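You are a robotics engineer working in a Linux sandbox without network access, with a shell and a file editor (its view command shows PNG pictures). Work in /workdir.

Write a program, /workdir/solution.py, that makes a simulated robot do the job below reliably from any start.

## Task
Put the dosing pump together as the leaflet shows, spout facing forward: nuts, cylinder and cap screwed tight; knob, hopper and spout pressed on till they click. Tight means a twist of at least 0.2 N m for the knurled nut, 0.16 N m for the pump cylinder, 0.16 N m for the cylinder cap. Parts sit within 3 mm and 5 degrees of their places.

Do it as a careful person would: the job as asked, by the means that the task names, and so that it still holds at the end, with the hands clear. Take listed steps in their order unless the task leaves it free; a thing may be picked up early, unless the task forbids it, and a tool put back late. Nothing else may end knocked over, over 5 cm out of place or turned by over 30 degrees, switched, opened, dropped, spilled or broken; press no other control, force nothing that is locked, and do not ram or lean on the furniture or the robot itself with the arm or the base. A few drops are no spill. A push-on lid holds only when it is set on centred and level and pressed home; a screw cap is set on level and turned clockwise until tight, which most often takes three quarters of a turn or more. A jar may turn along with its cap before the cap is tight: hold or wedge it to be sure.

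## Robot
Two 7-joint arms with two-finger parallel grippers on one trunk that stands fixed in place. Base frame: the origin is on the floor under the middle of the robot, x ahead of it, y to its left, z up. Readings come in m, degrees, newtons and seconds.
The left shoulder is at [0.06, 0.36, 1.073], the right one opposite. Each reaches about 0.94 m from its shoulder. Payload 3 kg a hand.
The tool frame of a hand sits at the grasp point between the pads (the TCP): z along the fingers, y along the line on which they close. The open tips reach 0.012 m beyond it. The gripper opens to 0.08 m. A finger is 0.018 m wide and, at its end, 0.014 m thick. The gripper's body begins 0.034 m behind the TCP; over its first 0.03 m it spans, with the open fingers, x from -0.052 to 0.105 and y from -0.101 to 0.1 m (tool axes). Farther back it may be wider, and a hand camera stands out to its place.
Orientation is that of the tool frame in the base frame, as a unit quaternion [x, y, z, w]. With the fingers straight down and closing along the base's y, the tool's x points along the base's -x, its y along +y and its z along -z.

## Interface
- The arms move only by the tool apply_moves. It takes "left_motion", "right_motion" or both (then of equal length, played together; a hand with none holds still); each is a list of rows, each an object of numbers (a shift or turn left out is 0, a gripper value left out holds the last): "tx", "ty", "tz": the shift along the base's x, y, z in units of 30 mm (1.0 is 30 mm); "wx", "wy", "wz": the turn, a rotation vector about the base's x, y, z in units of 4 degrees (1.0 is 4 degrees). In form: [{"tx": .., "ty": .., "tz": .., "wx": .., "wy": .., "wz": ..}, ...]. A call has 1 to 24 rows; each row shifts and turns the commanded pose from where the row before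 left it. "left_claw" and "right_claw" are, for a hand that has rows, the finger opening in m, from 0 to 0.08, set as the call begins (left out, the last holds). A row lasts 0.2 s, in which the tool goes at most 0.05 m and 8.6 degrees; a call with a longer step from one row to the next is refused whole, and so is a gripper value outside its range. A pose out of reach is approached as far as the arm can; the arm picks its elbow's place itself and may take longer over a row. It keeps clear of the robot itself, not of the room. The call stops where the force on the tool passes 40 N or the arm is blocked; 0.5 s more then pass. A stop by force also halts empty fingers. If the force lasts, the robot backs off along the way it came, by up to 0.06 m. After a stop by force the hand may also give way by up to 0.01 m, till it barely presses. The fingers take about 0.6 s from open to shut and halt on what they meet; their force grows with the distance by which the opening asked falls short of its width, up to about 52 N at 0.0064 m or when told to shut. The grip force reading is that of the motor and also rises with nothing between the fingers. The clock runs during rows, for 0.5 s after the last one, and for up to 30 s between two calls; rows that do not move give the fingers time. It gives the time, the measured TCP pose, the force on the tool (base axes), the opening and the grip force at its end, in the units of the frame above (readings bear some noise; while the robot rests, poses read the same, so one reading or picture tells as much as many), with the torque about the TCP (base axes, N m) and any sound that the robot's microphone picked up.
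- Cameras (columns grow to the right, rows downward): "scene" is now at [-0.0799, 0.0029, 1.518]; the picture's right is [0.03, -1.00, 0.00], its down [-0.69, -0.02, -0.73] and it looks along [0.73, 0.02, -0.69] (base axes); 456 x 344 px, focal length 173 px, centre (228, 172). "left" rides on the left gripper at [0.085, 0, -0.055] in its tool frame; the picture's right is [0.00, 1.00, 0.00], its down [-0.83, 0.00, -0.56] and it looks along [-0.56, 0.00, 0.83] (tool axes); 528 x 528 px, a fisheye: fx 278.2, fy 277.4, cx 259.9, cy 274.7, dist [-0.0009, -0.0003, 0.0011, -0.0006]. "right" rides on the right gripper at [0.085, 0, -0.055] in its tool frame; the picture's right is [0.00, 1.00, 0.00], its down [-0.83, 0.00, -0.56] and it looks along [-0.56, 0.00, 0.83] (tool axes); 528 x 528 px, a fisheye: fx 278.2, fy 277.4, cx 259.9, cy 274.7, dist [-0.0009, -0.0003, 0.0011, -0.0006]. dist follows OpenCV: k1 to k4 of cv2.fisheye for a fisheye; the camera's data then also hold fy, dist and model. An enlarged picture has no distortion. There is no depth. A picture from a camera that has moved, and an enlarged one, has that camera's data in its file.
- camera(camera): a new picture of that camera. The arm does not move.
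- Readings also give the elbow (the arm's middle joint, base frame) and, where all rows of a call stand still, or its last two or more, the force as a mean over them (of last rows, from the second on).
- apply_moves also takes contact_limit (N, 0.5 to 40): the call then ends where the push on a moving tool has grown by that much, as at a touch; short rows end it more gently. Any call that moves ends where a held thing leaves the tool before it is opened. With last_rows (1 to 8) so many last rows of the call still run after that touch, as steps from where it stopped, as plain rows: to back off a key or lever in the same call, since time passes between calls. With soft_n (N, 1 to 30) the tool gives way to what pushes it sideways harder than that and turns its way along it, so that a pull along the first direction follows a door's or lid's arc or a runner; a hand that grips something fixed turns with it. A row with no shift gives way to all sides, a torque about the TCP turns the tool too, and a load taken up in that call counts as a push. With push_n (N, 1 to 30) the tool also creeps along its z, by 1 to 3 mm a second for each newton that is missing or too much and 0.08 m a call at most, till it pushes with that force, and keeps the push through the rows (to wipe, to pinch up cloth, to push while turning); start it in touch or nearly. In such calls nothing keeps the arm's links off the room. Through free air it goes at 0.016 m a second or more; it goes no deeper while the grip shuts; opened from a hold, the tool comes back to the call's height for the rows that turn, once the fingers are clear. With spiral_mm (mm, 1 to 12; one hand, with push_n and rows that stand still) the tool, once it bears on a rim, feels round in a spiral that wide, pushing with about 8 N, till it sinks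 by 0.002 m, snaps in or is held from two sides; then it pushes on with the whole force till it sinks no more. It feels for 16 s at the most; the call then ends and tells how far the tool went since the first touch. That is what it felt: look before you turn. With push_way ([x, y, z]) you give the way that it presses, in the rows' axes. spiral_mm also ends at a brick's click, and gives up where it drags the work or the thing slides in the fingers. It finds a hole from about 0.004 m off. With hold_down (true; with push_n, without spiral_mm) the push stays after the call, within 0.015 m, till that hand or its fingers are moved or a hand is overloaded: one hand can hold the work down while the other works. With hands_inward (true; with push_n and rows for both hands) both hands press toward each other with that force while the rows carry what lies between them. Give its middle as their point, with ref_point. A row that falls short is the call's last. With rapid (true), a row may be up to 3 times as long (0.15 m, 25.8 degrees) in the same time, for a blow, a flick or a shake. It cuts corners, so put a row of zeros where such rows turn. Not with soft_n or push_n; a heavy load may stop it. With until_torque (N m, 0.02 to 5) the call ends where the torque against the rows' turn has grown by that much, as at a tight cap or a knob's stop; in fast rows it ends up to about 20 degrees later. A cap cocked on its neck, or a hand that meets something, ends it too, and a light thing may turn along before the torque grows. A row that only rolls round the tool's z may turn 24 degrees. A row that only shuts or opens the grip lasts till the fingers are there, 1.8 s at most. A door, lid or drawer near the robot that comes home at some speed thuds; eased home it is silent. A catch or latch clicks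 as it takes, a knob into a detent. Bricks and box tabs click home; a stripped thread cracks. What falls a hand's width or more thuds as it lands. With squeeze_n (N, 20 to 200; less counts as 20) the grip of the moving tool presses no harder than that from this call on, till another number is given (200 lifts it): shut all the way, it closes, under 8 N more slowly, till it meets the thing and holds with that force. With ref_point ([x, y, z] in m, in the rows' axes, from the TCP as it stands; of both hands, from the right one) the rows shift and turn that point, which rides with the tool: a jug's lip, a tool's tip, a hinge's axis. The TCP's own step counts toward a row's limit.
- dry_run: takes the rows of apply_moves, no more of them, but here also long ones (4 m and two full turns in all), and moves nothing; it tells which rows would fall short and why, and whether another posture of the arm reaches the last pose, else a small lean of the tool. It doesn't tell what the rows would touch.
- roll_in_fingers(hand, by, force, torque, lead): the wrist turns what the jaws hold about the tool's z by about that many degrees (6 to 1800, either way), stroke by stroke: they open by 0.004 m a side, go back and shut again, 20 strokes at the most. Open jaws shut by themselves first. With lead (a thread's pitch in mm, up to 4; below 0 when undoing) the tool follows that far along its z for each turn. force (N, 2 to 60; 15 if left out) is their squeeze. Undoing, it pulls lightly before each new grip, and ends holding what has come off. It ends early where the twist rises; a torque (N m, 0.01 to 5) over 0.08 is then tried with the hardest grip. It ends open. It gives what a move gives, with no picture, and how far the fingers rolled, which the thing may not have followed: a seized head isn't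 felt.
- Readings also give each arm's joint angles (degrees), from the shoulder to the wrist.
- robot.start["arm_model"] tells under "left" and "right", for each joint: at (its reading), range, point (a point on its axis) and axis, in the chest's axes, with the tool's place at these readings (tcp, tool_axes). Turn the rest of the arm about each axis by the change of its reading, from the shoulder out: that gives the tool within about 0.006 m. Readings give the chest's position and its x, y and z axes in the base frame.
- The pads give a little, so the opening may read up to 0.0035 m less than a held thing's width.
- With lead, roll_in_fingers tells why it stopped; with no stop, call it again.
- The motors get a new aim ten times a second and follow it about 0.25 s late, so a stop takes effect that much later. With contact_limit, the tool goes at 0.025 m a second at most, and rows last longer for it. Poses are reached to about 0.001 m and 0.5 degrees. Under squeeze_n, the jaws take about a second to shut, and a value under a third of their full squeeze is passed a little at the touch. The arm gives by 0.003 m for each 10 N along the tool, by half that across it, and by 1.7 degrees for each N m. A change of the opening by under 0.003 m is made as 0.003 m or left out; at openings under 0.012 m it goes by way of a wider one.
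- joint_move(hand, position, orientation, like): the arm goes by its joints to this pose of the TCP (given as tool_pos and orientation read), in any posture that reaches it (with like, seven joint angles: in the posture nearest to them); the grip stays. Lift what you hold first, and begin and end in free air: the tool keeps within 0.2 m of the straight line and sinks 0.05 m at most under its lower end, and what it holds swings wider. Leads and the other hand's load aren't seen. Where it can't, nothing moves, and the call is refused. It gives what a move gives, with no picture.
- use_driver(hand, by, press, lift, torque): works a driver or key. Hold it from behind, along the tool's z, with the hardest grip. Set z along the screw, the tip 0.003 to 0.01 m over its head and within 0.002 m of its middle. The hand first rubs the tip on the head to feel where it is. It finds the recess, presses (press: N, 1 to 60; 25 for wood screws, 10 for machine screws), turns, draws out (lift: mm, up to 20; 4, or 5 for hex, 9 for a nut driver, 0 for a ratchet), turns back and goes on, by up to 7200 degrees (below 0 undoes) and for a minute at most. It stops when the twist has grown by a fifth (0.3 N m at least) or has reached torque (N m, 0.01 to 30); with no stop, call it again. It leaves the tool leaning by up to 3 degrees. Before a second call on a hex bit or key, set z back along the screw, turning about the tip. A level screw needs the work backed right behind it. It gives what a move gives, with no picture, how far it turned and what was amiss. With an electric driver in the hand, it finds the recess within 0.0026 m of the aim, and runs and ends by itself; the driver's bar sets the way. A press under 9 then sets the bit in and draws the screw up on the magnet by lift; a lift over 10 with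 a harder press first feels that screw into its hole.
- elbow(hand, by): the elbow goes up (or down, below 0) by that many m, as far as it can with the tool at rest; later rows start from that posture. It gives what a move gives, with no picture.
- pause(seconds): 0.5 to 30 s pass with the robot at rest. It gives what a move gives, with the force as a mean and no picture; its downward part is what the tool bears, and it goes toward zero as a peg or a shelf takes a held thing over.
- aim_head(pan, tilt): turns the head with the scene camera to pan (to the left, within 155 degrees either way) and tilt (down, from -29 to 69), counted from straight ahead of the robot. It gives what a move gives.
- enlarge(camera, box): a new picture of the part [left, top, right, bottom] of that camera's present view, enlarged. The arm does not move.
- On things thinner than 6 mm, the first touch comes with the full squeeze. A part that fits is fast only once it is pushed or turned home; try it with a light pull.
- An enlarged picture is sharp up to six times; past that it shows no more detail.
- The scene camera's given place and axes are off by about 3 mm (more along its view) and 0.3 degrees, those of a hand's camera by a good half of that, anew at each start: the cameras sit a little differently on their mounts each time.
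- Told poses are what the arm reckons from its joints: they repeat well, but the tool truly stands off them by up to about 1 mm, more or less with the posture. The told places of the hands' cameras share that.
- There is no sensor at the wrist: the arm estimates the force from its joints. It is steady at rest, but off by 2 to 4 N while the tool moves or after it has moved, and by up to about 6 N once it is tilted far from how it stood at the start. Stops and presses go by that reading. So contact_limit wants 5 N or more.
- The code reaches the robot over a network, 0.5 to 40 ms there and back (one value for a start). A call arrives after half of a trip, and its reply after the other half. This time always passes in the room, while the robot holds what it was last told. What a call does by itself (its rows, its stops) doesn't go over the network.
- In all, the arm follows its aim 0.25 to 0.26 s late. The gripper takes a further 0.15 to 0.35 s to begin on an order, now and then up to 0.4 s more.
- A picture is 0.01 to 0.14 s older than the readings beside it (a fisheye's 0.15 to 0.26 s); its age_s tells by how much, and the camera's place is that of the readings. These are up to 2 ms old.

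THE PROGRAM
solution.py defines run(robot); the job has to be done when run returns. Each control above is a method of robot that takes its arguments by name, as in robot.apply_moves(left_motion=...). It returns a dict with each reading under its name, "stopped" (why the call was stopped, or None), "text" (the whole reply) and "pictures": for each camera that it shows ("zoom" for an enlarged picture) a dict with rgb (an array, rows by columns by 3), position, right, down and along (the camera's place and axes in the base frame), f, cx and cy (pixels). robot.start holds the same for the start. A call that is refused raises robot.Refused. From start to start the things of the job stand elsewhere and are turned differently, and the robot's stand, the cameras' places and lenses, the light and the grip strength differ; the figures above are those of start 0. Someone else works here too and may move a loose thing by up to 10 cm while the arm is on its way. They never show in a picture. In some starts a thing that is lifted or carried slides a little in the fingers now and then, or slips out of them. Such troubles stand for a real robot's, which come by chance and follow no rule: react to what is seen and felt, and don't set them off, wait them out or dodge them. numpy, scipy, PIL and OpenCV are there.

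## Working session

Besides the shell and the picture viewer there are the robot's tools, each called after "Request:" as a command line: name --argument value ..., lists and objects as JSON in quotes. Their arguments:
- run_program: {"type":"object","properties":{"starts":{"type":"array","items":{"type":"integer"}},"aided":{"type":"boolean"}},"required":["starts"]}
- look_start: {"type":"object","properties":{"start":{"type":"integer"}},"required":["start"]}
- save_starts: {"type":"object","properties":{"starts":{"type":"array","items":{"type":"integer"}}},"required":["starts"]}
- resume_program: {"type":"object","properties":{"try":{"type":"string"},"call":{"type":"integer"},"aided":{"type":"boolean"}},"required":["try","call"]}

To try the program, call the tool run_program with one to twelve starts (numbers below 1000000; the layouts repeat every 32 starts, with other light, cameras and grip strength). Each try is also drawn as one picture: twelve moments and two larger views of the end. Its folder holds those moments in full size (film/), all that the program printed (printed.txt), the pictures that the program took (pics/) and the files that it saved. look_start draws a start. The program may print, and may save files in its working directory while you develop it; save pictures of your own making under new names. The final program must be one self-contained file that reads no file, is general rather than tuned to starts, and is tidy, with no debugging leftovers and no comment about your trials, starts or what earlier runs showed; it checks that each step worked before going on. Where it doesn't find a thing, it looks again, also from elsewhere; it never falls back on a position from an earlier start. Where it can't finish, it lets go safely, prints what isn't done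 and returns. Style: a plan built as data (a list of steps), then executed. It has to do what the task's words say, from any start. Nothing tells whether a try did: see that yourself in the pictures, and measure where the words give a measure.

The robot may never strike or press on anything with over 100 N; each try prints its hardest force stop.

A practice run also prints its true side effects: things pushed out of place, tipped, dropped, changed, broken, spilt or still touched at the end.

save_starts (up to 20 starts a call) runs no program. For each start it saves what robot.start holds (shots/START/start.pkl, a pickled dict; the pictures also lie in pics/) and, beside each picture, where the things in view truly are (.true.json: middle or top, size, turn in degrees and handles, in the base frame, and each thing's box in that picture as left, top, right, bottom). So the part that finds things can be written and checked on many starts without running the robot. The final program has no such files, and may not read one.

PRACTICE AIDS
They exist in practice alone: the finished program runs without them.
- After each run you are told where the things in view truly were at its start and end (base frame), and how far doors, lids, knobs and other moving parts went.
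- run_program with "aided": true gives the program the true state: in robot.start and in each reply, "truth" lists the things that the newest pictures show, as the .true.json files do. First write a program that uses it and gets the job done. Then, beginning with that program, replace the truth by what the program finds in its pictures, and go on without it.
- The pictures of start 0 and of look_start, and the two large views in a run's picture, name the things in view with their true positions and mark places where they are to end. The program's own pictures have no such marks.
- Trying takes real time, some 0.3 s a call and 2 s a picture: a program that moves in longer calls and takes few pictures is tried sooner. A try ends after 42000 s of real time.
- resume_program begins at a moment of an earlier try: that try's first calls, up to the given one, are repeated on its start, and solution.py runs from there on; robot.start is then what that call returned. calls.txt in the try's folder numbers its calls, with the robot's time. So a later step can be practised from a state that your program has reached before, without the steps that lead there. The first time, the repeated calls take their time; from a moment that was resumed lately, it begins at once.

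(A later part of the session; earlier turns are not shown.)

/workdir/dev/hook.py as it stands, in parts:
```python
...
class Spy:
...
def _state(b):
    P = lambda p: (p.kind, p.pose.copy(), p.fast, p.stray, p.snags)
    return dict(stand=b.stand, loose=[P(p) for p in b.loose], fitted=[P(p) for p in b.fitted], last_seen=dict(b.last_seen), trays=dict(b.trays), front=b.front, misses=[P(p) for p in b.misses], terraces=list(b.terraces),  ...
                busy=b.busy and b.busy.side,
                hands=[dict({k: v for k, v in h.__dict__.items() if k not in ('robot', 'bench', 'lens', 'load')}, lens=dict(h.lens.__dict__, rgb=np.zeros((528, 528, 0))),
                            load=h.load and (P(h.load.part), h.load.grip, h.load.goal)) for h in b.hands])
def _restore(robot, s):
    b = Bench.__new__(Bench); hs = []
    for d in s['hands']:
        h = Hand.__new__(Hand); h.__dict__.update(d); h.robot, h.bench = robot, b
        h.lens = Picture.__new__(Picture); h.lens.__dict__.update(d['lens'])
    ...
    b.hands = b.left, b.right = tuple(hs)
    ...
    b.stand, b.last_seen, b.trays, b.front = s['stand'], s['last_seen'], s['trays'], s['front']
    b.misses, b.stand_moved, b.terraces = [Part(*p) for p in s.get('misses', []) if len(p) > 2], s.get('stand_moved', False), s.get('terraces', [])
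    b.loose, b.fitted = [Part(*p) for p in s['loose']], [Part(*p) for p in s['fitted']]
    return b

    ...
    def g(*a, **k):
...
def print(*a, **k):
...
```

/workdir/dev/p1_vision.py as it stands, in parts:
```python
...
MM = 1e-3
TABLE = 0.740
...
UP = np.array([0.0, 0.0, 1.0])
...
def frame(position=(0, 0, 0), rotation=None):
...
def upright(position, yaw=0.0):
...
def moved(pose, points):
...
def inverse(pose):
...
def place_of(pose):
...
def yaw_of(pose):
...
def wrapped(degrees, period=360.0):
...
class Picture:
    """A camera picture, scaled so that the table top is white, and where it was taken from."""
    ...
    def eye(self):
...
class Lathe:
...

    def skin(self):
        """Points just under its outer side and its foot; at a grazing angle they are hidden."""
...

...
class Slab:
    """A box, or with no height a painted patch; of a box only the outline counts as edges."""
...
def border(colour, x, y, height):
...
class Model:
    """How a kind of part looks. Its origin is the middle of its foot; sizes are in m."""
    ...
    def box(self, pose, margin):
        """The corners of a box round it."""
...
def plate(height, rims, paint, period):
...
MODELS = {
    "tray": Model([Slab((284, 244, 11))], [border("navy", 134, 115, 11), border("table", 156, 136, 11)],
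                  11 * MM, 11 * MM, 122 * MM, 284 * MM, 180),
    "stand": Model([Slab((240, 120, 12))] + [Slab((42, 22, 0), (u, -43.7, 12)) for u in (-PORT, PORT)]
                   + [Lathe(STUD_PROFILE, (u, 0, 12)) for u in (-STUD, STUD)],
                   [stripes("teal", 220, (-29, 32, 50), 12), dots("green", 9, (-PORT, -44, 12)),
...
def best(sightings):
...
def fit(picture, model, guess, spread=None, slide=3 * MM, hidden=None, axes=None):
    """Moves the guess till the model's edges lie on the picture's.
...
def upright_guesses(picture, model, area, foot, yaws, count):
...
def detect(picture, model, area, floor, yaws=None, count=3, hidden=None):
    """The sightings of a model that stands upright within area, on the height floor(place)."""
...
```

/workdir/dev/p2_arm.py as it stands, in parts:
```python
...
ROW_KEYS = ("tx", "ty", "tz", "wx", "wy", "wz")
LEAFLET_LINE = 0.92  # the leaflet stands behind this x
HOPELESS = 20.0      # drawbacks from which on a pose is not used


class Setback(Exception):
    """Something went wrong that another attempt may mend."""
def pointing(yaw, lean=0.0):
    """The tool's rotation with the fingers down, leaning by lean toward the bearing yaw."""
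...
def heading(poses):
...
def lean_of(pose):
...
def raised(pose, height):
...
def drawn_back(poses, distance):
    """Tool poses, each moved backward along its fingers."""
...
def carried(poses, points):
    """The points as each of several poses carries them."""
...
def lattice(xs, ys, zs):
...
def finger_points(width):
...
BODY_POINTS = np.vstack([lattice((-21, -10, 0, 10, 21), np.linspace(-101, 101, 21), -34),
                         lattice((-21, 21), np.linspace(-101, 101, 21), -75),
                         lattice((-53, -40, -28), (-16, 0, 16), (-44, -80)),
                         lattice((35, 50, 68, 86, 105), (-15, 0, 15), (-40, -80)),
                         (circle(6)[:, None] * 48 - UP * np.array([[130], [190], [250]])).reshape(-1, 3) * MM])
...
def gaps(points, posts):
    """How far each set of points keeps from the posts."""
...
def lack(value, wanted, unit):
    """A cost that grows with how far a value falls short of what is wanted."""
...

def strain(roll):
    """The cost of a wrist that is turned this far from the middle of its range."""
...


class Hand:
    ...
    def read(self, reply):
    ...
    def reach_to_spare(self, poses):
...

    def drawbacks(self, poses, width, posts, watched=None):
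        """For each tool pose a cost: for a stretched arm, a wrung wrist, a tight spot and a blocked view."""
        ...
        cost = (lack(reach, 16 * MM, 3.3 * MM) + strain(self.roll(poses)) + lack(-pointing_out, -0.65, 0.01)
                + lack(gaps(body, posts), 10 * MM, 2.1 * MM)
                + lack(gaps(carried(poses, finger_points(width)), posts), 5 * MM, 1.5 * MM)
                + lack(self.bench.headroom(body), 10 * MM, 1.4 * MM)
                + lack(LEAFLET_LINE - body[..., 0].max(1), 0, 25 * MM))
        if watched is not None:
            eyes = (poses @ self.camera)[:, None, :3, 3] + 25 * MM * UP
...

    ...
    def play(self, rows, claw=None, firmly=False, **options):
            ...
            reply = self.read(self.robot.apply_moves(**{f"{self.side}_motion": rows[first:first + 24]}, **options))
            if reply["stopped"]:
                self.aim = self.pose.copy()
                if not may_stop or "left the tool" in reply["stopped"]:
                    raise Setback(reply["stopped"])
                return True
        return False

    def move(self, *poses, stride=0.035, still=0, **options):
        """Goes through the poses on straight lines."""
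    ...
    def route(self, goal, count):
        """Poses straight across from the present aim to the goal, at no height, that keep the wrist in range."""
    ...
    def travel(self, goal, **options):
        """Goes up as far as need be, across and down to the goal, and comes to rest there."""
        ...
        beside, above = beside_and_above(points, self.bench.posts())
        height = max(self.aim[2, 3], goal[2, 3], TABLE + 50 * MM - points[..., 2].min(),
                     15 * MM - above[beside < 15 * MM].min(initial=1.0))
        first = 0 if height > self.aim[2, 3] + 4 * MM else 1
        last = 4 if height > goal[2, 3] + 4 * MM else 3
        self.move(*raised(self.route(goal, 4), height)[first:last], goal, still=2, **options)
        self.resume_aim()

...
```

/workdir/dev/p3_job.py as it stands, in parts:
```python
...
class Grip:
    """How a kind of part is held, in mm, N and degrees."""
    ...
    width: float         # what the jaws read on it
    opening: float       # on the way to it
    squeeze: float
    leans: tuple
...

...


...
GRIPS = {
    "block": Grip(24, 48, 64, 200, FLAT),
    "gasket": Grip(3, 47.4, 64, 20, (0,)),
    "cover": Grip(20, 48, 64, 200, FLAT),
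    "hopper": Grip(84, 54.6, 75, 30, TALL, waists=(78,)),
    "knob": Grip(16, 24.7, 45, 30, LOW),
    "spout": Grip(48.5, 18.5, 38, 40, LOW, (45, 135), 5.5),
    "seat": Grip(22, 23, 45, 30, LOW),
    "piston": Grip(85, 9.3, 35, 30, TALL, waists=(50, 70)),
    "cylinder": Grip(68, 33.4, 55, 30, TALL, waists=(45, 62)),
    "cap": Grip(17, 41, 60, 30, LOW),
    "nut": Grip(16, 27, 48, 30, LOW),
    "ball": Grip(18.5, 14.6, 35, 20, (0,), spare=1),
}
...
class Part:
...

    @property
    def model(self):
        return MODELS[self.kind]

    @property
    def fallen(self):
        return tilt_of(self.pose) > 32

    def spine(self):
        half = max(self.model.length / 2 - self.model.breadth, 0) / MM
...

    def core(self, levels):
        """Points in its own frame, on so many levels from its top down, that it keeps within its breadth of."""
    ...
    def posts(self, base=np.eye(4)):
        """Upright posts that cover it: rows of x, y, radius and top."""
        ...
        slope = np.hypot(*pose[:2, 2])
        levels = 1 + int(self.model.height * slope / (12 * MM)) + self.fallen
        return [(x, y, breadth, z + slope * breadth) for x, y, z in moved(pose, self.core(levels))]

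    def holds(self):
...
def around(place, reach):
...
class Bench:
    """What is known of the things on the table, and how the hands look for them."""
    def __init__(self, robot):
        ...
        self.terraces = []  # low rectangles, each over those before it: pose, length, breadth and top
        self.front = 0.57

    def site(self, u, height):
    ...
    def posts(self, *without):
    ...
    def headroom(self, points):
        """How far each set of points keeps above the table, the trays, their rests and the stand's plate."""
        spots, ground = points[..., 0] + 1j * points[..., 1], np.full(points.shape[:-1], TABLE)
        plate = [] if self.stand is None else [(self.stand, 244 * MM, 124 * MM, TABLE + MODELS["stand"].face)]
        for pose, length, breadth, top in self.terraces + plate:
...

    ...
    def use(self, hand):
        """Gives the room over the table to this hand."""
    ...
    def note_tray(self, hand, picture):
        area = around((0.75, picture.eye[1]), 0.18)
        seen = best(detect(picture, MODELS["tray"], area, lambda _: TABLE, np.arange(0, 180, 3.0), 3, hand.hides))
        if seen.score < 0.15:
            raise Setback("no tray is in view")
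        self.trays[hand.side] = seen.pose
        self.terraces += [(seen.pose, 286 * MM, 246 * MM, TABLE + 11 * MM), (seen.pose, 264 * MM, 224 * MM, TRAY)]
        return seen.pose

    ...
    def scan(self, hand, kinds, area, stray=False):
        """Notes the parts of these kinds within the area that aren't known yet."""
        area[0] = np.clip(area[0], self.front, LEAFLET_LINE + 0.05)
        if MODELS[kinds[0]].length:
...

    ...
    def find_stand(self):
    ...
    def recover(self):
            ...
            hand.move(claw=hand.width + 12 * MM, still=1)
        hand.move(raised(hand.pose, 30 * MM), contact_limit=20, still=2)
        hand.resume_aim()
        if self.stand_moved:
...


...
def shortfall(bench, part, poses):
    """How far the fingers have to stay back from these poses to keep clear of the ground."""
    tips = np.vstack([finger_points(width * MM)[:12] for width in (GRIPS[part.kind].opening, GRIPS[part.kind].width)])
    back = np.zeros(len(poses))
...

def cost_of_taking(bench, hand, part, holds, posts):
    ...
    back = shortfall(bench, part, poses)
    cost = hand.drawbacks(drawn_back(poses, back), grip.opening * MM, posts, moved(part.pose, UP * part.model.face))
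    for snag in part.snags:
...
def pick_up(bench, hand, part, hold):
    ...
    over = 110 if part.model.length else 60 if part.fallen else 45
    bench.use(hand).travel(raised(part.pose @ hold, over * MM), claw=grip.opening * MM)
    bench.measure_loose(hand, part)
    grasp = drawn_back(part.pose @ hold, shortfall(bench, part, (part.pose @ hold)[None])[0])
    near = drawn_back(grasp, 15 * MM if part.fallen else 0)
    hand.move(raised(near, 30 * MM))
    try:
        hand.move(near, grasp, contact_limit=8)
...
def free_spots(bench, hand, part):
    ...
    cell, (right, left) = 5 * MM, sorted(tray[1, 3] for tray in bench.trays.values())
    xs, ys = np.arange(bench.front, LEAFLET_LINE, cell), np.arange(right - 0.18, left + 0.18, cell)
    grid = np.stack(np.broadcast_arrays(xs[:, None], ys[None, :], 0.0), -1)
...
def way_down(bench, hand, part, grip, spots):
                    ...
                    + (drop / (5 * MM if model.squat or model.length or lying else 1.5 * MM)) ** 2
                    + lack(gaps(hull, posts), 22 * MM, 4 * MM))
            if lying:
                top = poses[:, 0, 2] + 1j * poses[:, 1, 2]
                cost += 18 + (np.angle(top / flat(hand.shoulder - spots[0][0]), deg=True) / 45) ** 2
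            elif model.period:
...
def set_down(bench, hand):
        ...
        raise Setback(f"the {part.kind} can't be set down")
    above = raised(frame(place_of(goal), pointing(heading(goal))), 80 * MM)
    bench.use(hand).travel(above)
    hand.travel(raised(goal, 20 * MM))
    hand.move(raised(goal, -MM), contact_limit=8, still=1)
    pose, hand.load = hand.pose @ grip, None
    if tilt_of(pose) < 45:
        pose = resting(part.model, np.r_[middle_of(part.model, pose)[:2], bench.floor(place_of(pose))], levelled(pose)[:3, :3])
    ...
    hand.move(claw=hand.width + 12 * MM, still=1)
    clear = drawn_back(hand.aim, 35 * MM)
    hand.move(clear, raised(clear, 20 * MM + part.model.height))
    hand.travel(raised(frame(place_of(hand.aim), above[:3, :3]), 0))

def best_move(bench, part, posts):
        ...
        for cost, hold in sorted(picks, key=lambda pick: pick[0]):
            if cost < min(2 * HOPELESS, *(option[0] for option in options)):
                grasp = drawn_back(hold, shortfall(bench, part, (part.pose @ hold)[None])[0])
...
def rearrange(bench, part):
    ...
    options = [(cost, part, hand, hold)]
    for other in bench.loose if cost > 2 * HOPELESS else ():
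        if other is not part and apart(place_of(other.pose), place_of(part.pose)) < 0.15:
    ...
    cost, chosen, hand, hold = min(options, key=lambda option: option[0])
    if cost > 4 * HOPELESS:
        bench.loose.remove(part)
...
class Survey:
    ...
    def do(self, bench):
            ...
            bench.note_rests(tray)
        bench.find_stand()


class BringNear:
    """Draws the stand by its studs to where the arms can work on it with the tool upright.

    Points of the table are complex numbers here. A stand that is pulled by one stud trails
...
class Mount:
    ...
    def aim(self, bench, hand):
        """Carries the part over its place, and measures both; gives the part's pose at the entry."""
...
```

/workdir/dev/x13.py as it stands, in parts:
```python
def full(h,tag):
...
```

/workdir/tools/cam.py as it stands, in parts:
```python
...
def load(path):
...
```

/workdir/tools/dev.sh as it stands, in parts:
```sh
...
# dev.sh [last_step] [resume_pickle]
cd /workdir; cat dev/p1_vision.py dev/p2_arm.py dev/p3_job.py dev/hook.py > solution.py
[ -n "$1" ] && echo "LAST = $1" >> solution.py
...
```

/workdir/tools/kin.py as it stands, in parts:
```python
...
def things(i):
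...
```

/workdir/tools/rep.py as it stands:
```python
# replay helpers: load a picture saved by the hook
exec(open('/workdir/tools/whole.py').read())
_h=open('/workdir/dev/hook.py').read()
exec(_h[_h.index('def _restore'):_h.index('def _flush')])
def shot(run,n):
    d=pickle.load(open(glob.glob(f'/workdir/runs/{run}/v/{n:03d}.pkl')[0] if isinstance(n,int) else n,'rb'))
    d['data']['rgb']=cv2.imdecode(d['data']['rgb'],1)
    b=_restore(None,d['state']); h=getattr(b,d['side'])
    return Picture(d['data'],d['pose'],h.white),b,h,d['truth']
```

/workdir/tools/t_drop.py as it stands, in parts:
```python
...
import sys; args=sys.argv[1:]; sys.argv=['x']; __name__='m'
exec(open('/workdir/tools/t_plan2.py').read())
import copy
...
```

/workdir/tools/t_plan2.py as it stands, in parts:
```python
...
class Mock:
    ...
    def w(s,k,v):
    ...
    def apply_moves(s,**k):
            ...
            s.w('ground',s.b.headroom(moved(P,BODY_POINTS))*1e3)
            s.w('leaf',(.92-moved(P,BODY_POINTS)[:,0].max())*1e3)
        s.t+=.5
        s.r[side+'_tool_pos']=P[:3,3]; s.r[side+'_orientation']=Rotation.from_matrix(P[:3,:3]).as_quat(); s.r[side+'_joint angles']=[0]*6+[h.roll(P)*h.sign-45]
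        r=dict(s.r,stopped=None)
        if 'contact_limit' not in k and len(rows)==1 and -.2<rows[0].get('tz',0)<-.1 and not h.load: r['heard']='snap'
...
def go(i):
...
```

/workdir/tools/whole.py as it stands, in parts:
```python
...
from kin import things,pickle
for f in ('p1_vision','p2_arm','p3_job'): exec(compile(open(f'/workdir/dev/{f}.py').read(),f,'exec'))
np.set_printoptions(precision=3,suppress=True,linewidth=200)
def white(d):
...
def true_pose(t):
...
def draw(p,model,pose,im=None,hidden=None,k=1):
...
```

```bash
cd /workdir; cp dev/p1_vision.py bak/p1_035.py; cp dev/p2_arm.py bak/p2_035.py; cp dev/p3_job.py bak/p3_035.py
python3 - <<'E'
import re
p=open('dev/p1_vision.py').read()
a='''    "tray": Model([Slab((284, 244, 11))], [border("navy", 134, 115, 11), border("table", 156, 136, 11)],
                  11 * MM, 11 * MM, 122 * MM, 284 * MM, 180),'''
b='''    "tray": Model([Slab((276, 236, 11))], [border("navy", 131, 113, 11), border("table", 148, 128, 11)],
                  11 * MM, 11 * MM, 118 * MM, 276 * MM, 180),'''
assert a in p; open('dev/p1_vision.py','w').write(p.replace(a,b))
p=open('dev/p3_job.py').read()
a='(seen.pose, 286 * MM, 246 * MM, TABLE + 11 * MM)'
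assert a in p; open('dev/p3_job.py','w').write(p.replace(a,'(seen.pose, 281 * MM, 241 * MM, TABLE + 11 * MM)'))
E
cat > tools/t_tray.py <<'E'
exec(open('/workdir/tools/rep.py').read())
for run in sorted(os.listdir('/workdir/runs')):
    if int(run[:3])<32 or not os.path.exists(f'/workdir/runs/{run}/v'): continue
    out=run; k=0
    for n in range(1,14):
        try: d=pickle.load(open(f'/workdir/runs/{run}/v/{n:03d}.pkl','rb'))
        except Exception: break
        if d['data'].get('model')!='fisheye' or d['side'] in d['state']['trays']: continue
        p,b,h,T=shot(run,n)
        if np.all(h.white==1): continue
        area=around((0.75,p.eye[1]),.18)
        ss=sorted(detect(p,MODELS['tray'],area,lambda _:TABLE,np.arange(0,180,3.),3,h.hides),key=lambda s:-s.score)
        s=ss[0]
        try:
            if h.side=='left': q=true_pose([t for t in T if 'gasket' in t['name']][0])
            else: q=upright(true_pose([t for t in T if 'knob' in t['name']][0])[:3,3],[t for t in T if 'spout' in t['name']][0]['yaw'])@frame((-.033,0,0))
            e=moved(inverse(q),place_of(s.pose))[:2]*1e3; ey=wrapped(yaw_of(s.pose)-yaw_of(q),180)
        except Exception: e=ey=np.nan
        out+=f' | {h.side[0]} {s.support:.2f} {s.colour:.2f} 2nd {ss[1].score if len(ss)>1 else 0:.2f} {np.round(e)} {ey:.1f}'
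    print(out)
E
python3 tools/t_tray.py; python3 tools/t_scan.py 2>&1 | grep front | cut -c1-170
```

```text
032_start10 | r 0.73 0.73 2nd 0.39 [ 0. -1.] 0.2 | l 0.84 0.87 2nd 0.52 [ 1. -1.] -0.4
032_start4 | r 0.68 0.87 2nd 0.34 [0. 0.] 0.5 | l 0.83 0.79 2nd 0.49 [ 1. -3.] -0.0
032_start6 | r 0.73 0.78 2nd 0.30 [-0. -0.] -0.2 | l 0.82 0.83 2nd 0.51 [1. 1.] -0.2
032_start9 | r 0.80 0.84 2nd 0.41 [ 0. -1.] 0.2 | l 0.90 0.87 2nd 0.52 [-1. -0.] 0.3
033_start1 | r 0.60 0.78 2nd 0.36 [1. 0.] 0.0 | l 0.82 0.60 2nd 0.41 [ 1. -1.] 0.2
033_start13 | r 0.82 0.88 2nd 0.44 [-8.  1.] -0.4 | l 0.77 0.70 2nd 0.43 [ 1. -1.] 0.2
033_start25 | r 0.69 0.85 2nd 0.30 [2. 0.] -0.1 | l 0.75 0.71 2nd 0.43 [ 2. -2.] 0.1
033_start8 | r 0.70 0.85 2nd 0.34 [ 1. -1.] -0.4 | l 0.67 0.84 2nd 0.51 [-0. -1.] 0.4
034_start2 | r 0.78 0.83 2nd 0.38 [1. 1.] 0.2 | l 0.90 0.96 2nd 0.49 [ 0. -1.] 0.1
034_start3 | r 0.73 0.90 2nd 0.33 [1. 0.] -0.0 | l 0.72 0.82 2nd 0.51 [ 0. -0.] 0.4
034_start5 | r 0.73 0.84 2nd 0.33 [ 0. -1.] -0.1 | l 0.82 0.85 2nd 0.53 [-0.  0.] 0.1
034_start7 | r 0.70 0.79 2nd 0.34 [ 0. -1.] 0.3 | l 0.79 0.80 2nd 0.53 [ 2. -0.] -0.5
035_start0 | r 0.77 0.84 2nd 0.37 [ 1. -0.] -0.3 | l 0.91 0.85 2nd 0.51 [ 1. -1.] 0.2
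035_start17 | r 0.69 0.80 2nd 0.36 [-0.  1.] -0.0 | l 0.89 0.77 2nd 0.52 [1. 1.] 0.2
035_start29 | r 0.82 0.86 2nd 0.38 [1. 1.] -0.2 | l 0.83 0.86 2nd 0.52 [ 1. -1.] -0.1
035_start9 | r 0.80 0.85 2nd 0.41 [ 0. -1.] 0.2 | l 0.91 0.87 2nd 0.52 [-2. -0.] 0.4
 1 front 0.567 tray 0.55 0.59 yaw 0.2 off [ 0.027 -0.006] front 0.570 tray 0.81 0.63 yaw 0.1 off [ 0.    -0.004] 9.6s
 2 front 0.528 tray 0.60 0.87 yaw -0.2 off [0.001 0.003] front 0.519 tray 0.92 0.81 yaw -0.1 off [0.002 0.002] 10.3s
 4 front 0.525 tray 0.71 0.86 yaw 0.6 off [ 0.001 -0.001] front 0.516 tray 0.66 0.80 yaw -0.5 off [-0.002 -0.002] 10.2s
 5 front 0.522 tray 0.71 0.88 yaw -0.2 off [-0.002 -0.   ] front 0.519 tray 0.88 0.87 yaw -0.1 off [0.002 0.002] 11.5s
 8 front 0.567 tray 0.72 0.78 yaw -0.3 off [ 0.002 -0.001] front 0.573 tray 0.73 0.84 yaw 0.4 off [-0.001 -0.003] 10.6s
 9 front 0.522 tray 0.80 0.87 yaw 0.2 off [-0.001 -0.002] front 0.516 tray 0.94 0.88 yaw 0.3 off [-0.003 -0.002] 10.1s
13 front 0.570 tray 0.81 0.87 yaw -0.2 off [-0.008  0.001] front 0.570 tray 0.91 0.71 yaw 0.1 off [-0.004 -0.002] 10.3s
21 front 0.525 tray 0.65 0.87 yaw 0.4 off [ 0.001 -0.001] front 0.522 tray 0.67 0.76 yaw 0.0 off [0.003 0.   ] 10.2s
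23 front 0.570 tray 0.65 0.87 yaw -0.2 off [ 0.001 -0.003] front 0.567 tray 0.57 0.75 yaw -0.2 off [0.002 0.   ] 10.2s
28 front 0.573 tray 0.74 0.86 yaw -0.0 off [ 0.004 -0.004] front 0.570 tray 0.54 0.80 yaw 0.2 off [-0.002 -0.003] 11.1s
30 front 0.573 tray 0.71 0.89 yaw 0.2 off [0.004 0.002] front 0.567 tray 0.66 0.73 yaw 0.2 off [-0.003 -0.002] 10.1s
```

```bash
cd /workdir; cat > /tmp/a.py <<'E'
exec(open('/workdir/tools/whole.py').read())
ims=[]
for i in (1,13):
    fs=sorted(glob.glob(f'/workdir/data/survey/{i}/*.png')); D=[load(f) for f in fs]
    W=Picture(D[1],white=white(D[1]))
    area=around((0.75,W.eye[1]),.18)
    ss=sorted(detect(W,MODELS['tray'],area,lambda _:TABLE,np.arange(0,180,3.),6),key=lambda s:-s.score)
    print(i,[(round(s.support,2),round(s.colour,2),place_of(s.pose)[:2].round(3).tolist()) for s in ss])
    ims.append(draw(W,MODELS['tray'],ss[0].pose,k=2)[150:850,150:950])
cv2.imwrite('/tmp/m.png',np.hstack(ims)[:,:,::-1])
E
python3 /tmp/a.py
```

```text
1 [(0.53, 0.59, [0.829, -0.286]), (0.38, 0.84, [0.801, -0.281]), (0.41, 0.6, [0.779, -0.265]), (0.28, 0.66, [0.78, -0.3]), (0.38, 0.47, [0.709, -0.283]), (0.25, 0.64, [0.745, -0.282])]
13 [(0.81, 0.87, [0.776, -0.304]), (0.5, 0.65, [0.801, -0.312]), (0.44, 0.68, [0.742, -0.293]), (0.45, 0.65, [0.83, -0.321]), (0.45, 0.6, [0.751, -0.316]), (0.42, 0.59, [0.763, -0.279])]
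```

View /tmp/m.png

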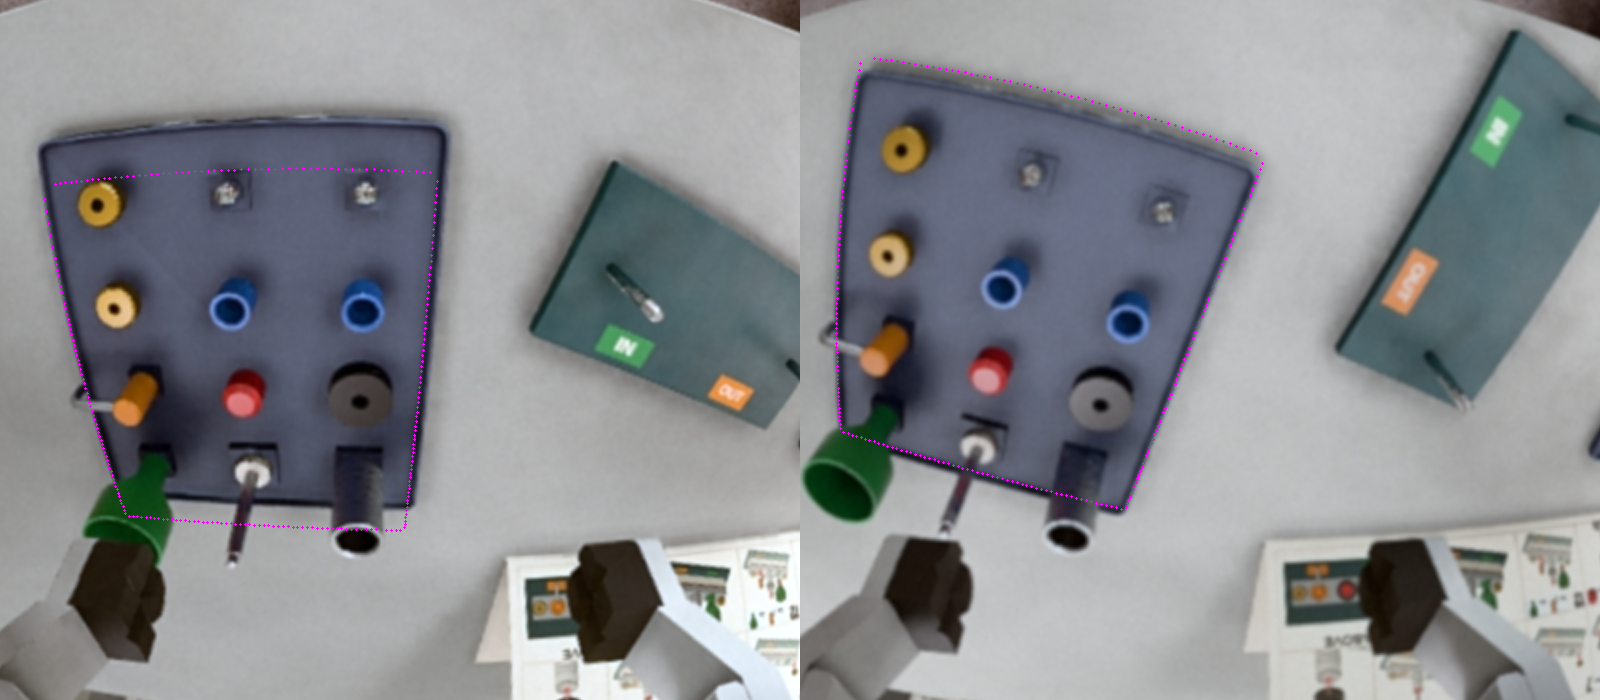

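```bash
cd /workdir; cat > /tmp/a.py <<'E'
exec(open('/workdir/tools/rep.py').read())
cases=[]
for i in sorted(map(int,os.listdir('/workdir/data/survey'))):
    fs=sorted(glob.glob(f'/workdir/data/survey/{i}/*.png')); D=[load(f) for f in fs]; T=things(i)
    r=type('R',(),{})(); r.start=pickle.load(open(f'/workdir/shots/{i}/start.pkl','rb')); b=Bench(r)
    b.left.pose=frame((.70,.32,1.04),pointing(0)); b.right.pose=frame((.72,-.2,1.0),pointing(0))
    cases+=[(f's{i}',Picture(D[0],white=white(D[0])),b.left,T),(f's{i}',Picture(D[1],white=white(D[1])),b.right,T)]
for run in sorted(os.listdir('/workdir/runs')):
    if int(run[:3])<32 or not os.path.exists(f'/workdir/runs/{run}/v'): continue
    for n in range(1,14):
        try: d=pickle.load(open(f'/workdir/runs/{run}/v/{n:03d}.pkl','rb'))
        except Exception: break
        if d['data'].get('model')!='fisheye' or d['side'] in d['state']['trays']: continue
        p,b,h,T=shot(run,n)
        if not np.all(h.white==1): cases.append((run,p,h,T))
M=MODELS['tray']
for name,p,h,T in cases:
    t0=time.process_time()
    area=around((0.75,p.eye[1]),.18)
    gs=upright_guesses(p,M,area,TABLE,np.arange(0,180,3.),3)
    ss=[fit(p,M,g@upright((x*MM,0,0),y),hidden=h.hides) for g in gs for x,y in ((0,0),(0,-1.5),(0,1.5),(-6,0),(6,0))]
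    s=max(ss,key=lambda s:s.support*s.colour**2)
    if h.side=='left': q=true_pose([t for t in T if 'gasket' in t['name']][0])
    else: q=upright(true_pose([t for t in T if 'knob' in t['name']][0])[:3,3],[t for t in T if 'spout' in t['name']][0]['yaw'])@frame((-.033,0,0))
    e=moved(inverse(q),place_of(s.pose))[:2]*1e3
    if abs(e).max()>2.5 or s.support<.6: print(name,h.side,f'{s.support:.2f} {s.colour:.2f}',e.round(0),f'{time.process_time()-t0:.1f}s')
E
python3 /tmp/a.py
```

```text
s1 left 0.74 0.64 [ 4. -3.] 2.6s
s1 right 0.67 0.84 [-4.  1.] 2.0s
s2 left 0.83 0.82 [3. 1.] 1.7s
s2 right 0.50 0.86 [1. 3.] 2.1s
s4 right 0.67 0.91 [-7. -1.] 2.5s
s8 left 0.71 0.84 [ 0. -3.] 2.4s
s9 left 0.94 0.88 [-4. -1.] 2.4s
s13 left 0.91 0.71 [-4. -2.] 2.4s
s13 right 0.81 0.87 [-9. -1.] 2.4s
s21 left 0.67 0.76 [ 3. -0.] 2.3s
s21 right 0.59 0.87 [ 1. -0.] 2.1s
s23 left 0.56 0.75 [1. 0.] 2.1s
s23 right 0.63 0.90 [-6. -2.] 2.1s
s28 left 0.53 0.82 [ 1. -3.] 2.1s
s28 right 0.75 0.90 [-4. -2.] 1.9s
s30 right 0.77 0.90 [-0.  3.] 2.3s
032_start4 left 0.83 0.79 [ 1. -3.] 2.6s
033_start13 right 0.82 0.88 [-8.  1.] 1.9s
033_start8 left 0.83 0.83 [-0.  4.] 2.2s
```

```bash
cd /workdir; grep -h -i "reach" runs/03[2-5]_*/log.txt | grep -v "=== step\|>>>" | cut -c1-420 | head -8; echo; grep -h -i "reach" runs/03[2-5]_*/log.txt | grep -v "=== step\|>>>" | wc -l; grep -ho "\] w[0-9.]* .*" runs/03[2-5]_*/log.txt | sed -E 's/^\] w[0-9.]* //; s/[-0-9.]+/#/g' | cut -c1-150 | sort | uniq -c | sort -rn | head -30
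```

```text
[  27   48.5]   L apply r13 dt4.4 {'claw': 0.04} [769.0, 5.3, 1009.2] y-29 l0 q7 -2 ez1.14 F [-0.1, -0.7, 0.5] w39.8 left hand out of reach, approached as far as the arm can: row 6 (row 6: the arm is stretched; short by 0.004 m and 1.0 degrees)
[  57  117.9]   L apply r21 dt6.5 {'claw': 0.064} [800.8, 499.1, 1009.7] y0 l-10 q7 -11 ez1.12 F [-0.3, 0.4, 0.9] w63.7 left hand out of reach, approached as far as the arm can: row 15 (row 15: the arm is stretched; short by 0.008 m and 0.0 degrees)
[  67  142.1]   L apply r21 dt7.2 {'claw': 0.064} [801.7, 536.7, 1009.9] y-24 l-10 q7 -35 ez1.14 F [-1.3, -0.4, -1.5] w63.9 left hand out of reach, approached as far as the arm can: row 15 (row 15: the arm is stretched; short by 0.006 m and 0.0 degrees)
[ 183  238.8]   R apply r11 dt2.4 {'claw': 0.08} [918.9, -193.7, 879.4] y11 l21 q7 0 ez1.06 F [-1.7, 0.1, -0.3] w80.0 right hand out of reach, approached as far as the arm can: row 8 (row 8: the arm is stretched; short by 0.012 m and 1.0 degrees)
[ 513 1640.0]   R apply r3 dt0.9  [588.5, -318.6, 807.6] y-0 l-75 q7 -3 ez1.04 F [-1.7, 1.0, -1.7] w30.8 right hand out of reach, approached as far as the arm can: row 1 (row 1: the arm is stretched; short by 0.016 m and 0.0 degrees) heard: thud
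[ 122  272.0]   R apply r22 dt17.1 {'claw': 0.075} [846.2, -372.6, 1009.5] y91 l20 q7 -94 ez1.14 F [-0.7, -0.1, -1.5] w74.6 right hand out of reach, approached as far as the arm can: row 13 (row 13: the arm is stretched; short by 0.006 m and 6.0 degrees)
[ 128  285.6]   R apply r16 dt1.7  [857.4, -388.9, 877.8] y113 l24 q7 -123 ez1.07 F [-1.2, 0.9, -0.5] w54.5 right hand out of reach, approached as far as the arm can: row 3 (row 3: the arm is stretched; short by 0.012 m and 3.0 degrees)
[ 129  286.3]   R apply r17 dt0.7  [856.2, -389.2, 880.0] y113 l24 q7 -123 ez1.08 F [-1.6, 0.9, -1.1] w54.5 right hand out of reach, approached as far as the arm can: row 1 (row 1: the arm is stretched; short by 0.026 m and 5.0 degrees)

8
    363 stops so far: #, the hardest at # N
     40 stopped in row # (right hand): the force on the tool changed by as much as was asked; the commanded pose now lies on the row's line, as far along as t
     19 fingers rolled: # strokes: # stopped: the twist at the wrist rose to the torque asked for
     17 heard: thud
     13 stops so far: #, the hardest at # N stopped in row # (right hand): the force on the tool changed by as much as was asked; the commanded pose now lies 
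     11 stopped in row # (right hand): the torque grew by the amount asked; the commanded pose is now the measured one
      7 stopped in row # (left hand): the force on the tool changed by as much as was asked; the commanded pose now lies on the row's line, as far along as th
      6 stops so far: #, the hardest at # N stopped in row # (right hand): the force on the tool passed its limit at # N (the readings are from after the stop
      4 right hand out of reach, approached as far as the arm can: row # (row #: the arm is stretched; short by # m and # degrees)
      3 left hand out of reach, approached as far as the arm can: row # (row #: the arm is stretched; short by # m and # degrees)
      3 heard: thud stops so far: #, the hardest at # N
      3 heard: snap
      2 stops so far: #, the hardest at # N stopped in row # (right hand): the held thing left the tool; the commanded pose is now the measured one
      2 stopped in row # (right hand): the held thing left the tool; the commanded pose is now the measured one
      2 fingers rolled: # strokes: #
      1 stopped in row # (left hand): the held thing left the tool; the commanded pose is now the measured one
      1 right hand out of reach, approached as far as the arm can: row # (row #: the arm is stretched; short by # m and # degrees) heard: thud
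```

```bash
cd /workdir; cat > /tmp/ed.py <<'E'
def edit(path, *pairs):
    p=open(path).read()
    for a,b in zip(pairs[::2],pairs[1::2]):
        assert p.count(a)==1,(p.count(a),a)
        p=p.replace(a,b)
    open(path,'w').write(p)
P1,P2,P3=[f'/workdir/dev/{f}.py' for f in ('p1_vision','p2_arm','p3_job')]
E
cp /tmp/ed.py tools/ed.py
python3 - <<'E'
exec(open('/workdir/tools/ed.py').read())
edit(P2,
'''LEAFLET_LINE = 0.92  # the leaflet stands behind this x
HOPELESS = 20.0      # drawbacks from which on a pose is not used
''','''HOPELESS = 20.0  # drawbacks from which on a pose is not used
''',
'''                         lattice((-21, 21), np.linspace(-101, 101, 21), -75),
''','''                         lattice((-21, 21), np.linspace(-101, 101, 21), (-50, -66, -82, -100)),
''',
'''def strain(roll):''','''def crowding(gap, wanted):
    """The cost of a tight spot; it rises steeply where things would collide."""
    return 16 * lack(gap, wanted, wanted) + lack(gap, -MM, 0.6 * MM)


def strain(roll):''',
'''                + lack(gaps(body, posts), 10 * MM, 2.1 * MM)
                + lack(gaps(carried(poses, finger_points(width)), posts), 5 * MM, 1.5 * MM)
                + lack(self.bench.headroom(body), 10 * MM, 1.4 * MM)
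                + lack(LEAFLET_LINE - body[..., 0].max(1), 0, 25 * MM))
''','''                + 1.4 * crowding(gaps(body, posts), 10 * MM) + 3 * crowding(self.bench.headroom(body), 10 * MM)
                + 0.7 * crowding(gaps(carried(poses, finger_points(width)), posts), 5 * MM))
''',
'''    def drawbacks(self''','''    def within_reach(self, pose):
        """The pose, drawn in toward the shoulder as far as need be."""
        inward = (self.shoulder - place_of(pose)) * (1, 1, 0)
        for _ in range(3):
            pose = frame(inward / np.linalg.norm(inward) * max(0, 4 * MM - self.reach_to_spare(pose))) @ pose
        return pose

    def drawbacks(self''',
'''            if reply["stopped"]:
                self.aim = self.pose.copy()
                if not may_stop or "left the tool" in reply["stopped"]:
                    raise Setback(reply["stopped"])
''','''            stop = reply["stopped"] or ("the arm fell short" if "out of reach" in reply["text"] else None)
            if stop:
                self.aim = self.pose.copy()
                if not may_stop or "left the tool" in stop:
                    raise Setback(stop)
''',
'''        height = max(self.aim[2, 3], goal[2, 3], TABLE + 50 * MM - points[..., 2].min(),
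                     15 * MM - above[beside < 15 * MM].min(initial=1.0))
        first = 0 if height > self.aim[2, 3] + 4 * MM else 1
        last = 4 if height > goal[2, 3] + 4 * MM else 3
        self.move(*raised(self.route(goal, 4), height)[first:last], goal, still=2, **options)
''','''        height = max(TABLE + 50 * MM - points[..., 2].min(), 15 * MM - above[beside < 15 * MM].min(initial=1.0))
        heights = np.maximum(np.linspace(self.aim[2, 3], goal[2, 3], 4), height)
        stations = [self.within_reach(raised(pose, z)) for pose, z in zip(self.route(goal, 4), heights)]
        first = 0 if height > self.aim[2, 3] + 4 * MM else 1
        last = 4 if height > goal[2, 3] + 4 * MM else 3
        self.move(*stations[first:last], self.within_reach(goal), still=2, **options)
''')
edit(P1,
'''    def skin(self):''','''    def radius_near(self, height, reach):
        """Its greatest radius within reach of a height."""
        rows = self.mask[max(0, int((height - reach) / self.cell)):int((height + reach) / self.cell)]
        return (np.flatnonzero(rows.any(0)).max(initial=0) + 1) * self.cell

    def skin(self):''')
edit(P3,
'''        levels = 1 + int(self.model.height * slope / (12 * MM)) + self.fallen
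        return [(x, y, breadth, z + slope * breadth) for x, y, z in moved(pose, self.core(levels))]
''','''        core = self.core(1 + int(self.model.height * slope / (10 * MM)) + self.fallen)
        radii = [self.model.shapes[0].radius_near(z, 6 * MM) if self.fallen and self.model.coat else breadth
                 for z in core[:, 2]]
        return [(x, y, radius, z + slope * radius) for (x, y, z), radius in zip(moved(pose, core), radii)]
''',
'''    def spine(self):''','''    @property
    def opening(self):
        """How wide the jaws are on the way to it."""
        return (GRIPS[self.kind].width + (12 if self.stray else 16 if self.model.length else 21)) * MM

    def spine(self):''',
'''    opening: float       # on the way to it
''','',
'''Grip(24, 48, 64, 200''','''Grip(24, 48, 200''',
'''Grip(3, 47.4, 64, 20''','''Grip(3, 47.4, 20''',
'''Grip(20, 48, 64, 200''','''Grip(20, 48, 200''',
'''Grip(84, 54.6, 75, 30''','''Grip(84, 54.6, 30''',
'''Grip(16, 24.7, 45, 30''','''Grip(16, 24.7, 30''',
'''Grip(48.5, 18.5, 38, 40''','''Grip(48.5, 18.5, 40''',
'''Grip(22, 23, 45, 30''','''Grip(22, 23, 30''',
'''Grip(85, 9.3, 35, 30''','''Grip(85, 9.3, 30''',
'''Grip(68, 33.4, 55, 30''','''Grip(68, 33.4, 30''',
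'''Grip(17, 41, 60, 30''','''Grip(17, 41, 30''',
'''Grip(16, 27, 48, 30''','''Grip(16, 27, 30''',
'''Grip(18.5, 14.6, 35, 20''','''Grip(18.5, 14.6, 20''',
'''finger_points(width * MM)[:12] for width in (GRIPS[part.kind].opening, GRIPS[part.kind].width)])''',
'''finger_points(width)[:12] for width in (part.opening, GRIPS[part.kind].width * MM)])''',
'''drawn_back(poses, back), grip.opening * MM, posts''','''drawn_back(poses, back), part.opening, posts''',
'''over * MM), claw=grip.opening * MM)''','''over * MM), claw=part.opening)''',
'''    near = drawn_back(grasp, 15 * MM if part.fallen else 0)
''','''    near = frame(15 * MM * (UP - grasp[2, 1] * grasp[:3, 1])) @ grasp
''',
'''    hand.move(raised(near, 30 * MM))
''','''    hand.move(raised(near, (30 if part.stray else 15) * MM))
''',
'''        self.front = 0.57
''','''        self.front, self.back = 0.57, 1.0  # where the table begins, and where the leaflet may begin
''',
'''        """How far each set of points keeps above the table, the trays, their rests and the stand's plate."""
        spots, ground = points[..., 0] + 1j * points[..., 1], np.full(points.shape[:-1], TABLE)
''','''        """How far each set of points keeps above the table, the leaflet, the trays and the stand's plate."""
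        spots = points[..., 0] + 1j * points[..., 1]
        ground = TABLE + 1.8 * np.maximum(spots.real - self.back, 0) * (np.abs(spots.imag) < 0.33)
''',
'''        seen = best(detect(picture, MODELS["tray"], area, lambda _: TABLE, np.arange(0, 180, 3.0), 3, hand.hides))
''','''        seen = max((fit(picture, MODELS["tray"], guess @ upright((0, 0, 0), yaw), hidden=hand.hides)
                    for guess in upright_guesses(picture, MODELS["tray"], area, TABLE, np.arange(0, 180, 3.0), 3)
                    for yaw in (0, -1.5, 1.5)), key=lambda seen: seen.support * seen.colour ** 2, default=best([]))
''',
'''np.clip(area[0], self.front, LEAFLET_LINE + 0.05)''','''np.clip(area[0], self.front, self.back + 0.05)''',
'''np.arange(bench.front, LEAFLET_LINE, cell)''','''np.arange(bench.front, bench.back, cell)''',
'''        bench.find_stand()


class BringNear''','''        bench.find_stand()
        corners = [MODELS["stand"].box(bench.stand, 0), MODELS["tray"].box(bench.trays["right"], 0)]
        bench.back = np.max(corners, (0, 1))[0] + 30 * MM


class BringNear''',
'''        hand.move(raised(hand.pose, 30 * MM), contact_limit=20, still=2)
''','''        hand.move(hand.within_reach(raised(hand.pose, 30 * MM)), contact_limit=20, still=2)
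''',
'''                    + lack(gaps(hull, posts), 22 * MM, 4 * MM))
''','''                    + lack(gaps(hull, posts), 22 * MM, 4 * MM)
                    + lack(hand.reach_to_spare(drawn_back(tools, 20 * MM)), 8 * MM, 3 * MM)
                    + sum(12 * (np.linalg.norm(tools[:, :3, 3] - snag[:3, 3], axis=1) < 30 * MM) for snag in part.snags))
''',
'''    above = raised(frame(place_of(goal), pointing(heading(goal))), 80 * MM)
    bench.use(hand).travel(above)
    hand.travel(raised(goal, 20 * MM))
    hand.move(raised(goal, -MM), contact_limit=8, still=1)
    pose, hand.load = hand.pose @ grip, None
''','''    part.snags += (goal,)
    above = raised(frame(place_of(goal), pointing(heading(goal))), 80 * MM)
    bench.use(hand).travel(above)
    hand.travel(raised(goal, 35 * MM))
    hand.move(raised(goal, -MM), contact_limit=8, still=1)
    if hand.pose[2, 3] > goal[2, 3] + 15 * MM:
        raise Setback(f"the {part.kind} met something on its way down")
    pose, hand.load = hand.pose @ grip, None
''',
'''    clear = drawn_back(hand.aim, 35 * MM)
    hand.move(clear, raised(clear, 20 * MM + part.model.height))
''','''    clear = drawn_back(hand.aim, 20 * MM)
    hand.move(clear, raised(clear, 20 * MM + part.model.height), firmly=True)
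''',
'''if cost > 2 * HOPELESS else ():''','''if cost > 1.5 * HOPELESS else ():''',
'''    if cost > 4 * HOPELESS:''','''    if cost > 8 * HOPELESS:''',
'''            if cost < min(2 * HOPELESS, *(option[0] for option in options)):''','''            if cost < min(6 * HOPELESS, *(option[0] for option in options)):''',
)
edit('/workdir/dev/hook.py',"front=b.front, misses","front=b.front, back=b.back, misses","    b.misses, b.stand_moved,","    b.back = s.get('back', 0.95)\n    b.misses, b.stand_moved,")
edit('/workdir/tools/t_plan2.py',"r=dict(s.r,stopped=None)","r=dict(s.r,stopped=None,text='')","286 * MM, 246 * MM","281 * MM, 241 * MM","            s.w('leaf',(.92-moved(P,BODY_POINTS)[:,0].max())*1e3)\n","")
E
grep -n "LEAFLET\|opening" dev/p3_job.py dev/p2_arm.py | cut -c1-150; (python3 tools/t_plan2.py $(seq 0 15) > /tmp/a.txt &  python3 tools/t_plan2.py $(seq 16 31) > /tmp/b.txt; wait); cut -c1-230 /tmp/a.txt /tmp/b.txt
```

```text
dev/p3_job.py:68:    def opening(self):
dev/p3_job.py:415:    tips = np.vstack([finger_points(width)[:12] for width in (part.opening, GRIPS[part.kind].width * MM)])
dev/p3_job.py:426:    cost = hand.drawbacks(drawn_back(poses, back), part.opening, posts, moved(part.pose, UP * part.model.face))
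dev/p3_job.py:435:    bench.use(hand).travel(raised(part.pose @ hold, over * MM), claw=part.opening)
dev/p3_job.py:762:        opening = (GRIPS[part.kind].width + 10) * MM
dev/p3_job.py:763:        hand, pose = hand_over(bench, part, self.height, opening)
dev/p3_job.py:768:            hand.spin(back, claw=opening)
dev/p3_job.py:772:        hand.spin(hand.wrist, claw=opening)
dev/p3_job.py:774:        hand.rise(40 * MM, claw=opening, still=2)
0 t621 cpu9 n1 (0.644, -0.018, 60) reach8(hopp) roll32(nut) ground37(gask) gap1(spou) spou:r10=11
1 t635 cpu9 n1 (0.699, 0.035, 110) reach14(bloc) roll24(cove) ground37(gask) gap1(spou) spou:r0=13
2 t622 cpu9 n1 (0.657, -0.027, -144) reach7(hopp) roll32(nut) ground37(gask) gap0(spou)
3 t644 cpu9 n2 (0.656, 0.037, -24) reach20(pist) roll32(nut) ground37(gask) gap0(spou)
4 t644 cpu9 n2 (0.644, 0.019, -177) reach7(hopp) roll32(nut) ground37(gask) gap0(spou)
5 t634 cpu9 n1 (0.687, 0.011, 148) reach20(pist) roll32(cyli) ground37(gask) gap0(spou)
6 t650 cpu10 n2 (0.66, 0.024, 166) reach19(cyli) roll32(nut) ground37(gask) gap0(spou)
7 t637 cpu9 n2 (0.652, 0.09, -36) reach8(hopp) roll32(nut) ground37(gask) gap0(spou)
8 t732 cpu12 n3 (0.686, 0.105, 129) reach7(bloc) roll32(nut) ground36(cap) gap0(spou) bloc:l-10=9 cove:l0=43 [mv cove t0 l l0 w20 =0] spou:r0=13
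9 t617 cpu9 n1 (0.665, -0.035, 18) reach16(pist) roll32(nut) ground37(gask) gap0(spou) spou:r20=10
10 t647 cpu8 n2 (0.658, -0.031, 38) reach15(pist) roll32(nut) ground37(gask) gap0(spou) spou:r10=11
11 t639 cpu9 n1 (0.663, 0.085, -46) reach17(pist) roll32(cyli) ground37(gask) gap0(spou)
12 t657 cpu9 n2 (0.649, 0.131, 131) reach21(cyli) roll32(nut) ground37(gask) gap1(spou) spou:r0=13
13 t646 cpu8 n2 (0.694, 0.041, -52) reach8(Brin) roll32(nut) ground37(gask) gap0(spou)
14 t645 cpu9 n2 (0.66, 0.041, 158) reach14(hopp) roll30(cove) ground37(gask) gap2(spou)
15 t631 cpu9 n1 (0.65, -0.002, -165) reach19(pist) roll32(nut) ground37(gask) gap1(spou)
16 t690 cpu9 n4 (0.642, 0.061, 91) reach12(hopp) roll32(nut) ground37(gask) gap1(spou) spou:r0=13
17 t602 cpu9 n0 (0.681, 0.011, -27) reach27(spou) roll32(cyli) ground37(gask) gap0(spou)
18 t654 cpu10 n2 (0.664, 0.057, -34) reach17(spou) roll32(nut) ground37(gask) gap0(spou)
19 t623 cpu9 n1 (0.641, 0.034, -180) reach10(hopp) roll32(nut) ground37(gask) gap1(spou)
20 t645 cpu10 n2 (0.663, 0.026, -24) reach19(pist) roll32(nut) ground37(gask) gap1(spou)
21 t677 cpu10 n2 (0.648, 0.137, 131) reach15(cap) roll32(nut) ground37(gask) gap2(spou) spou:r0=13
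22 t626 cpu9 n1 (0.672, -0.015, 167) reach20(cyli) roll32(cap) ground37(gask) gap0(spou)
23 t675 cpu9 n3 (0.632, 0.077, -90) reach10(hopp) roll32(cap) ground37(gask) gap1(spou) bloc:l0=12 spou:r10=12
24 t664 cpu9 n2 (0.655, 0.112, -47) reach19(pist) roll32(nut) ground37(gask) gap0(spou)
25 t687 cpu10 n3 (0.687, 0.097, 125) reach6(bloc) roll30(cove) ground31(cyli) gap1(spou) bloc:l-10=11 spou:r0=13
26 t656 cpu8 n2 (0.696, 0.06, 118) reach14(cyli) roll32(cap) ground31(cyli) gap0(spou) spou:r0=13
27 t620 cpu9 n1 (0.645, -0.026, -133) reach15(hopp) roll32(nut) ground37(gask) gap0(spou)
28 t704 cpu10 n3 (0.688, 0.098, -55) reach9(hopp) roll32(nut) ground37(gask) gap1(spou) bloc:l0=15
29 t604 cpu8 n0 (0.71, -0.008, -43) reach9(hopp) roll32(nut) ground37(gask) gap0(spou)
30 t694 cpu10 n4 (0.637, 0.075, -89) reach11(hopp) roll24(bloc) ground31(cyli) gap0(spou) bloc:l-10=10 spou:r10=12
31 t666 cpu9 n3 (0.649, 0.076, -80) reach10(hopp) roll32(nut) ground31(cyli) gap1(spou) bloc:l0=12
```

```bash
cd /workdir; cat > /tmp/a.py <<'E'
import sys; sys.argv=['x']; __name__='m'
exec(open('/workdir/tools/t_plan2.py').read())
ow=Mock.w
def w(s,k,v):
    if k=='gap' and v<6:
        P=s.P[s.b.busy.side]; posts=s.b.posts(); posts=posts[np.hypot(*(posts[:,:2]-P[:2,3]).T)>.012]
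        pts=moved(P,BODY_POINTS); g=[gaps(pts,posts[i:i+1]) for i in range(len(posts))]; i=np.argmin(g)
        j=np.argmin([gaps(pts[j:j+1],posts[i:i+1]) for j in range(len(pts))])
        print(s.step,s.calls,round(v,1),'tcp',(moved(inverse(s.b.stand),P[:3,3])*1e3).round(0),'post',(moved(inverse(s.b.stand),posts[i,[0,1,3]])*1e3).round(0),posts[i,2],'pt',BODY_POINTS[j]*1e3, round(heading(P)-yaw_of(s.b.stand)),round(lean_of(P)))
    ow(s,k,v)
Mock.w=w
go(3); go(1)
E
python3 /tmp/a.py | cut -c1-200 | head -40
```

```text
spou 273 4.0 tcp [ 55.   0. 110.] post [  0.   0. 140.] 0.020800000000000003 pt [-21.   40.4 -34. ] 139 0
spou 274 0.0 tcp [ 55.   0. 106.] post [  0.   0. 140.] 0.020800000000000003 pt [-21.   40.4 -34. ] 139 0
3 t644 cpu9 n2 (0.656, 0.037, -24) reach20(pist) roll32(nut) ground37(gask) gap0(spou)
hopp 249 5.2 tcp [-55.   0. 154.] post [  0.  -0. 186.] 0.013000000000000001 pt [-21.   40.4 -34. ] -45 0
spou 259 2.6 tcp [ 59.   4. 105.] post [  0.  -0. 140.] 0.020800000000000003 pt [ 21.   40.4 -34. ] 45 0
spou 259 2.6 tcp [ 59.   4. 105.] post [  0.  -0. 140.] 0.020800000000000003 pt [ 21.   40.4 -34. ] 45 0
spou 260 2.6 tcp [ 59.   4. 105.] post [  0.  -0. 140.] 0.020800000000000003 pt [ 21.   40.4 -34. ] 45 0
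spou 264 4.1 tcp [ 55.  -0. 110.] post [  0.  -0. 140.] 0.020800000000000003 pt [ 21.   30.3 -34. ] 40 0
spou 265 1.0 tcp [ 55.  -0. 106.] post [  0.  -0. 140.] 0.020800000000000003 pt [ 21.   30.3 -34. ] 40 0
1 t635 cpu8 n1 (0.699, 0.035, 110) reach14(bloc) roll24(cove) ground37(gask) gap1(spou) spou:r0=13
```

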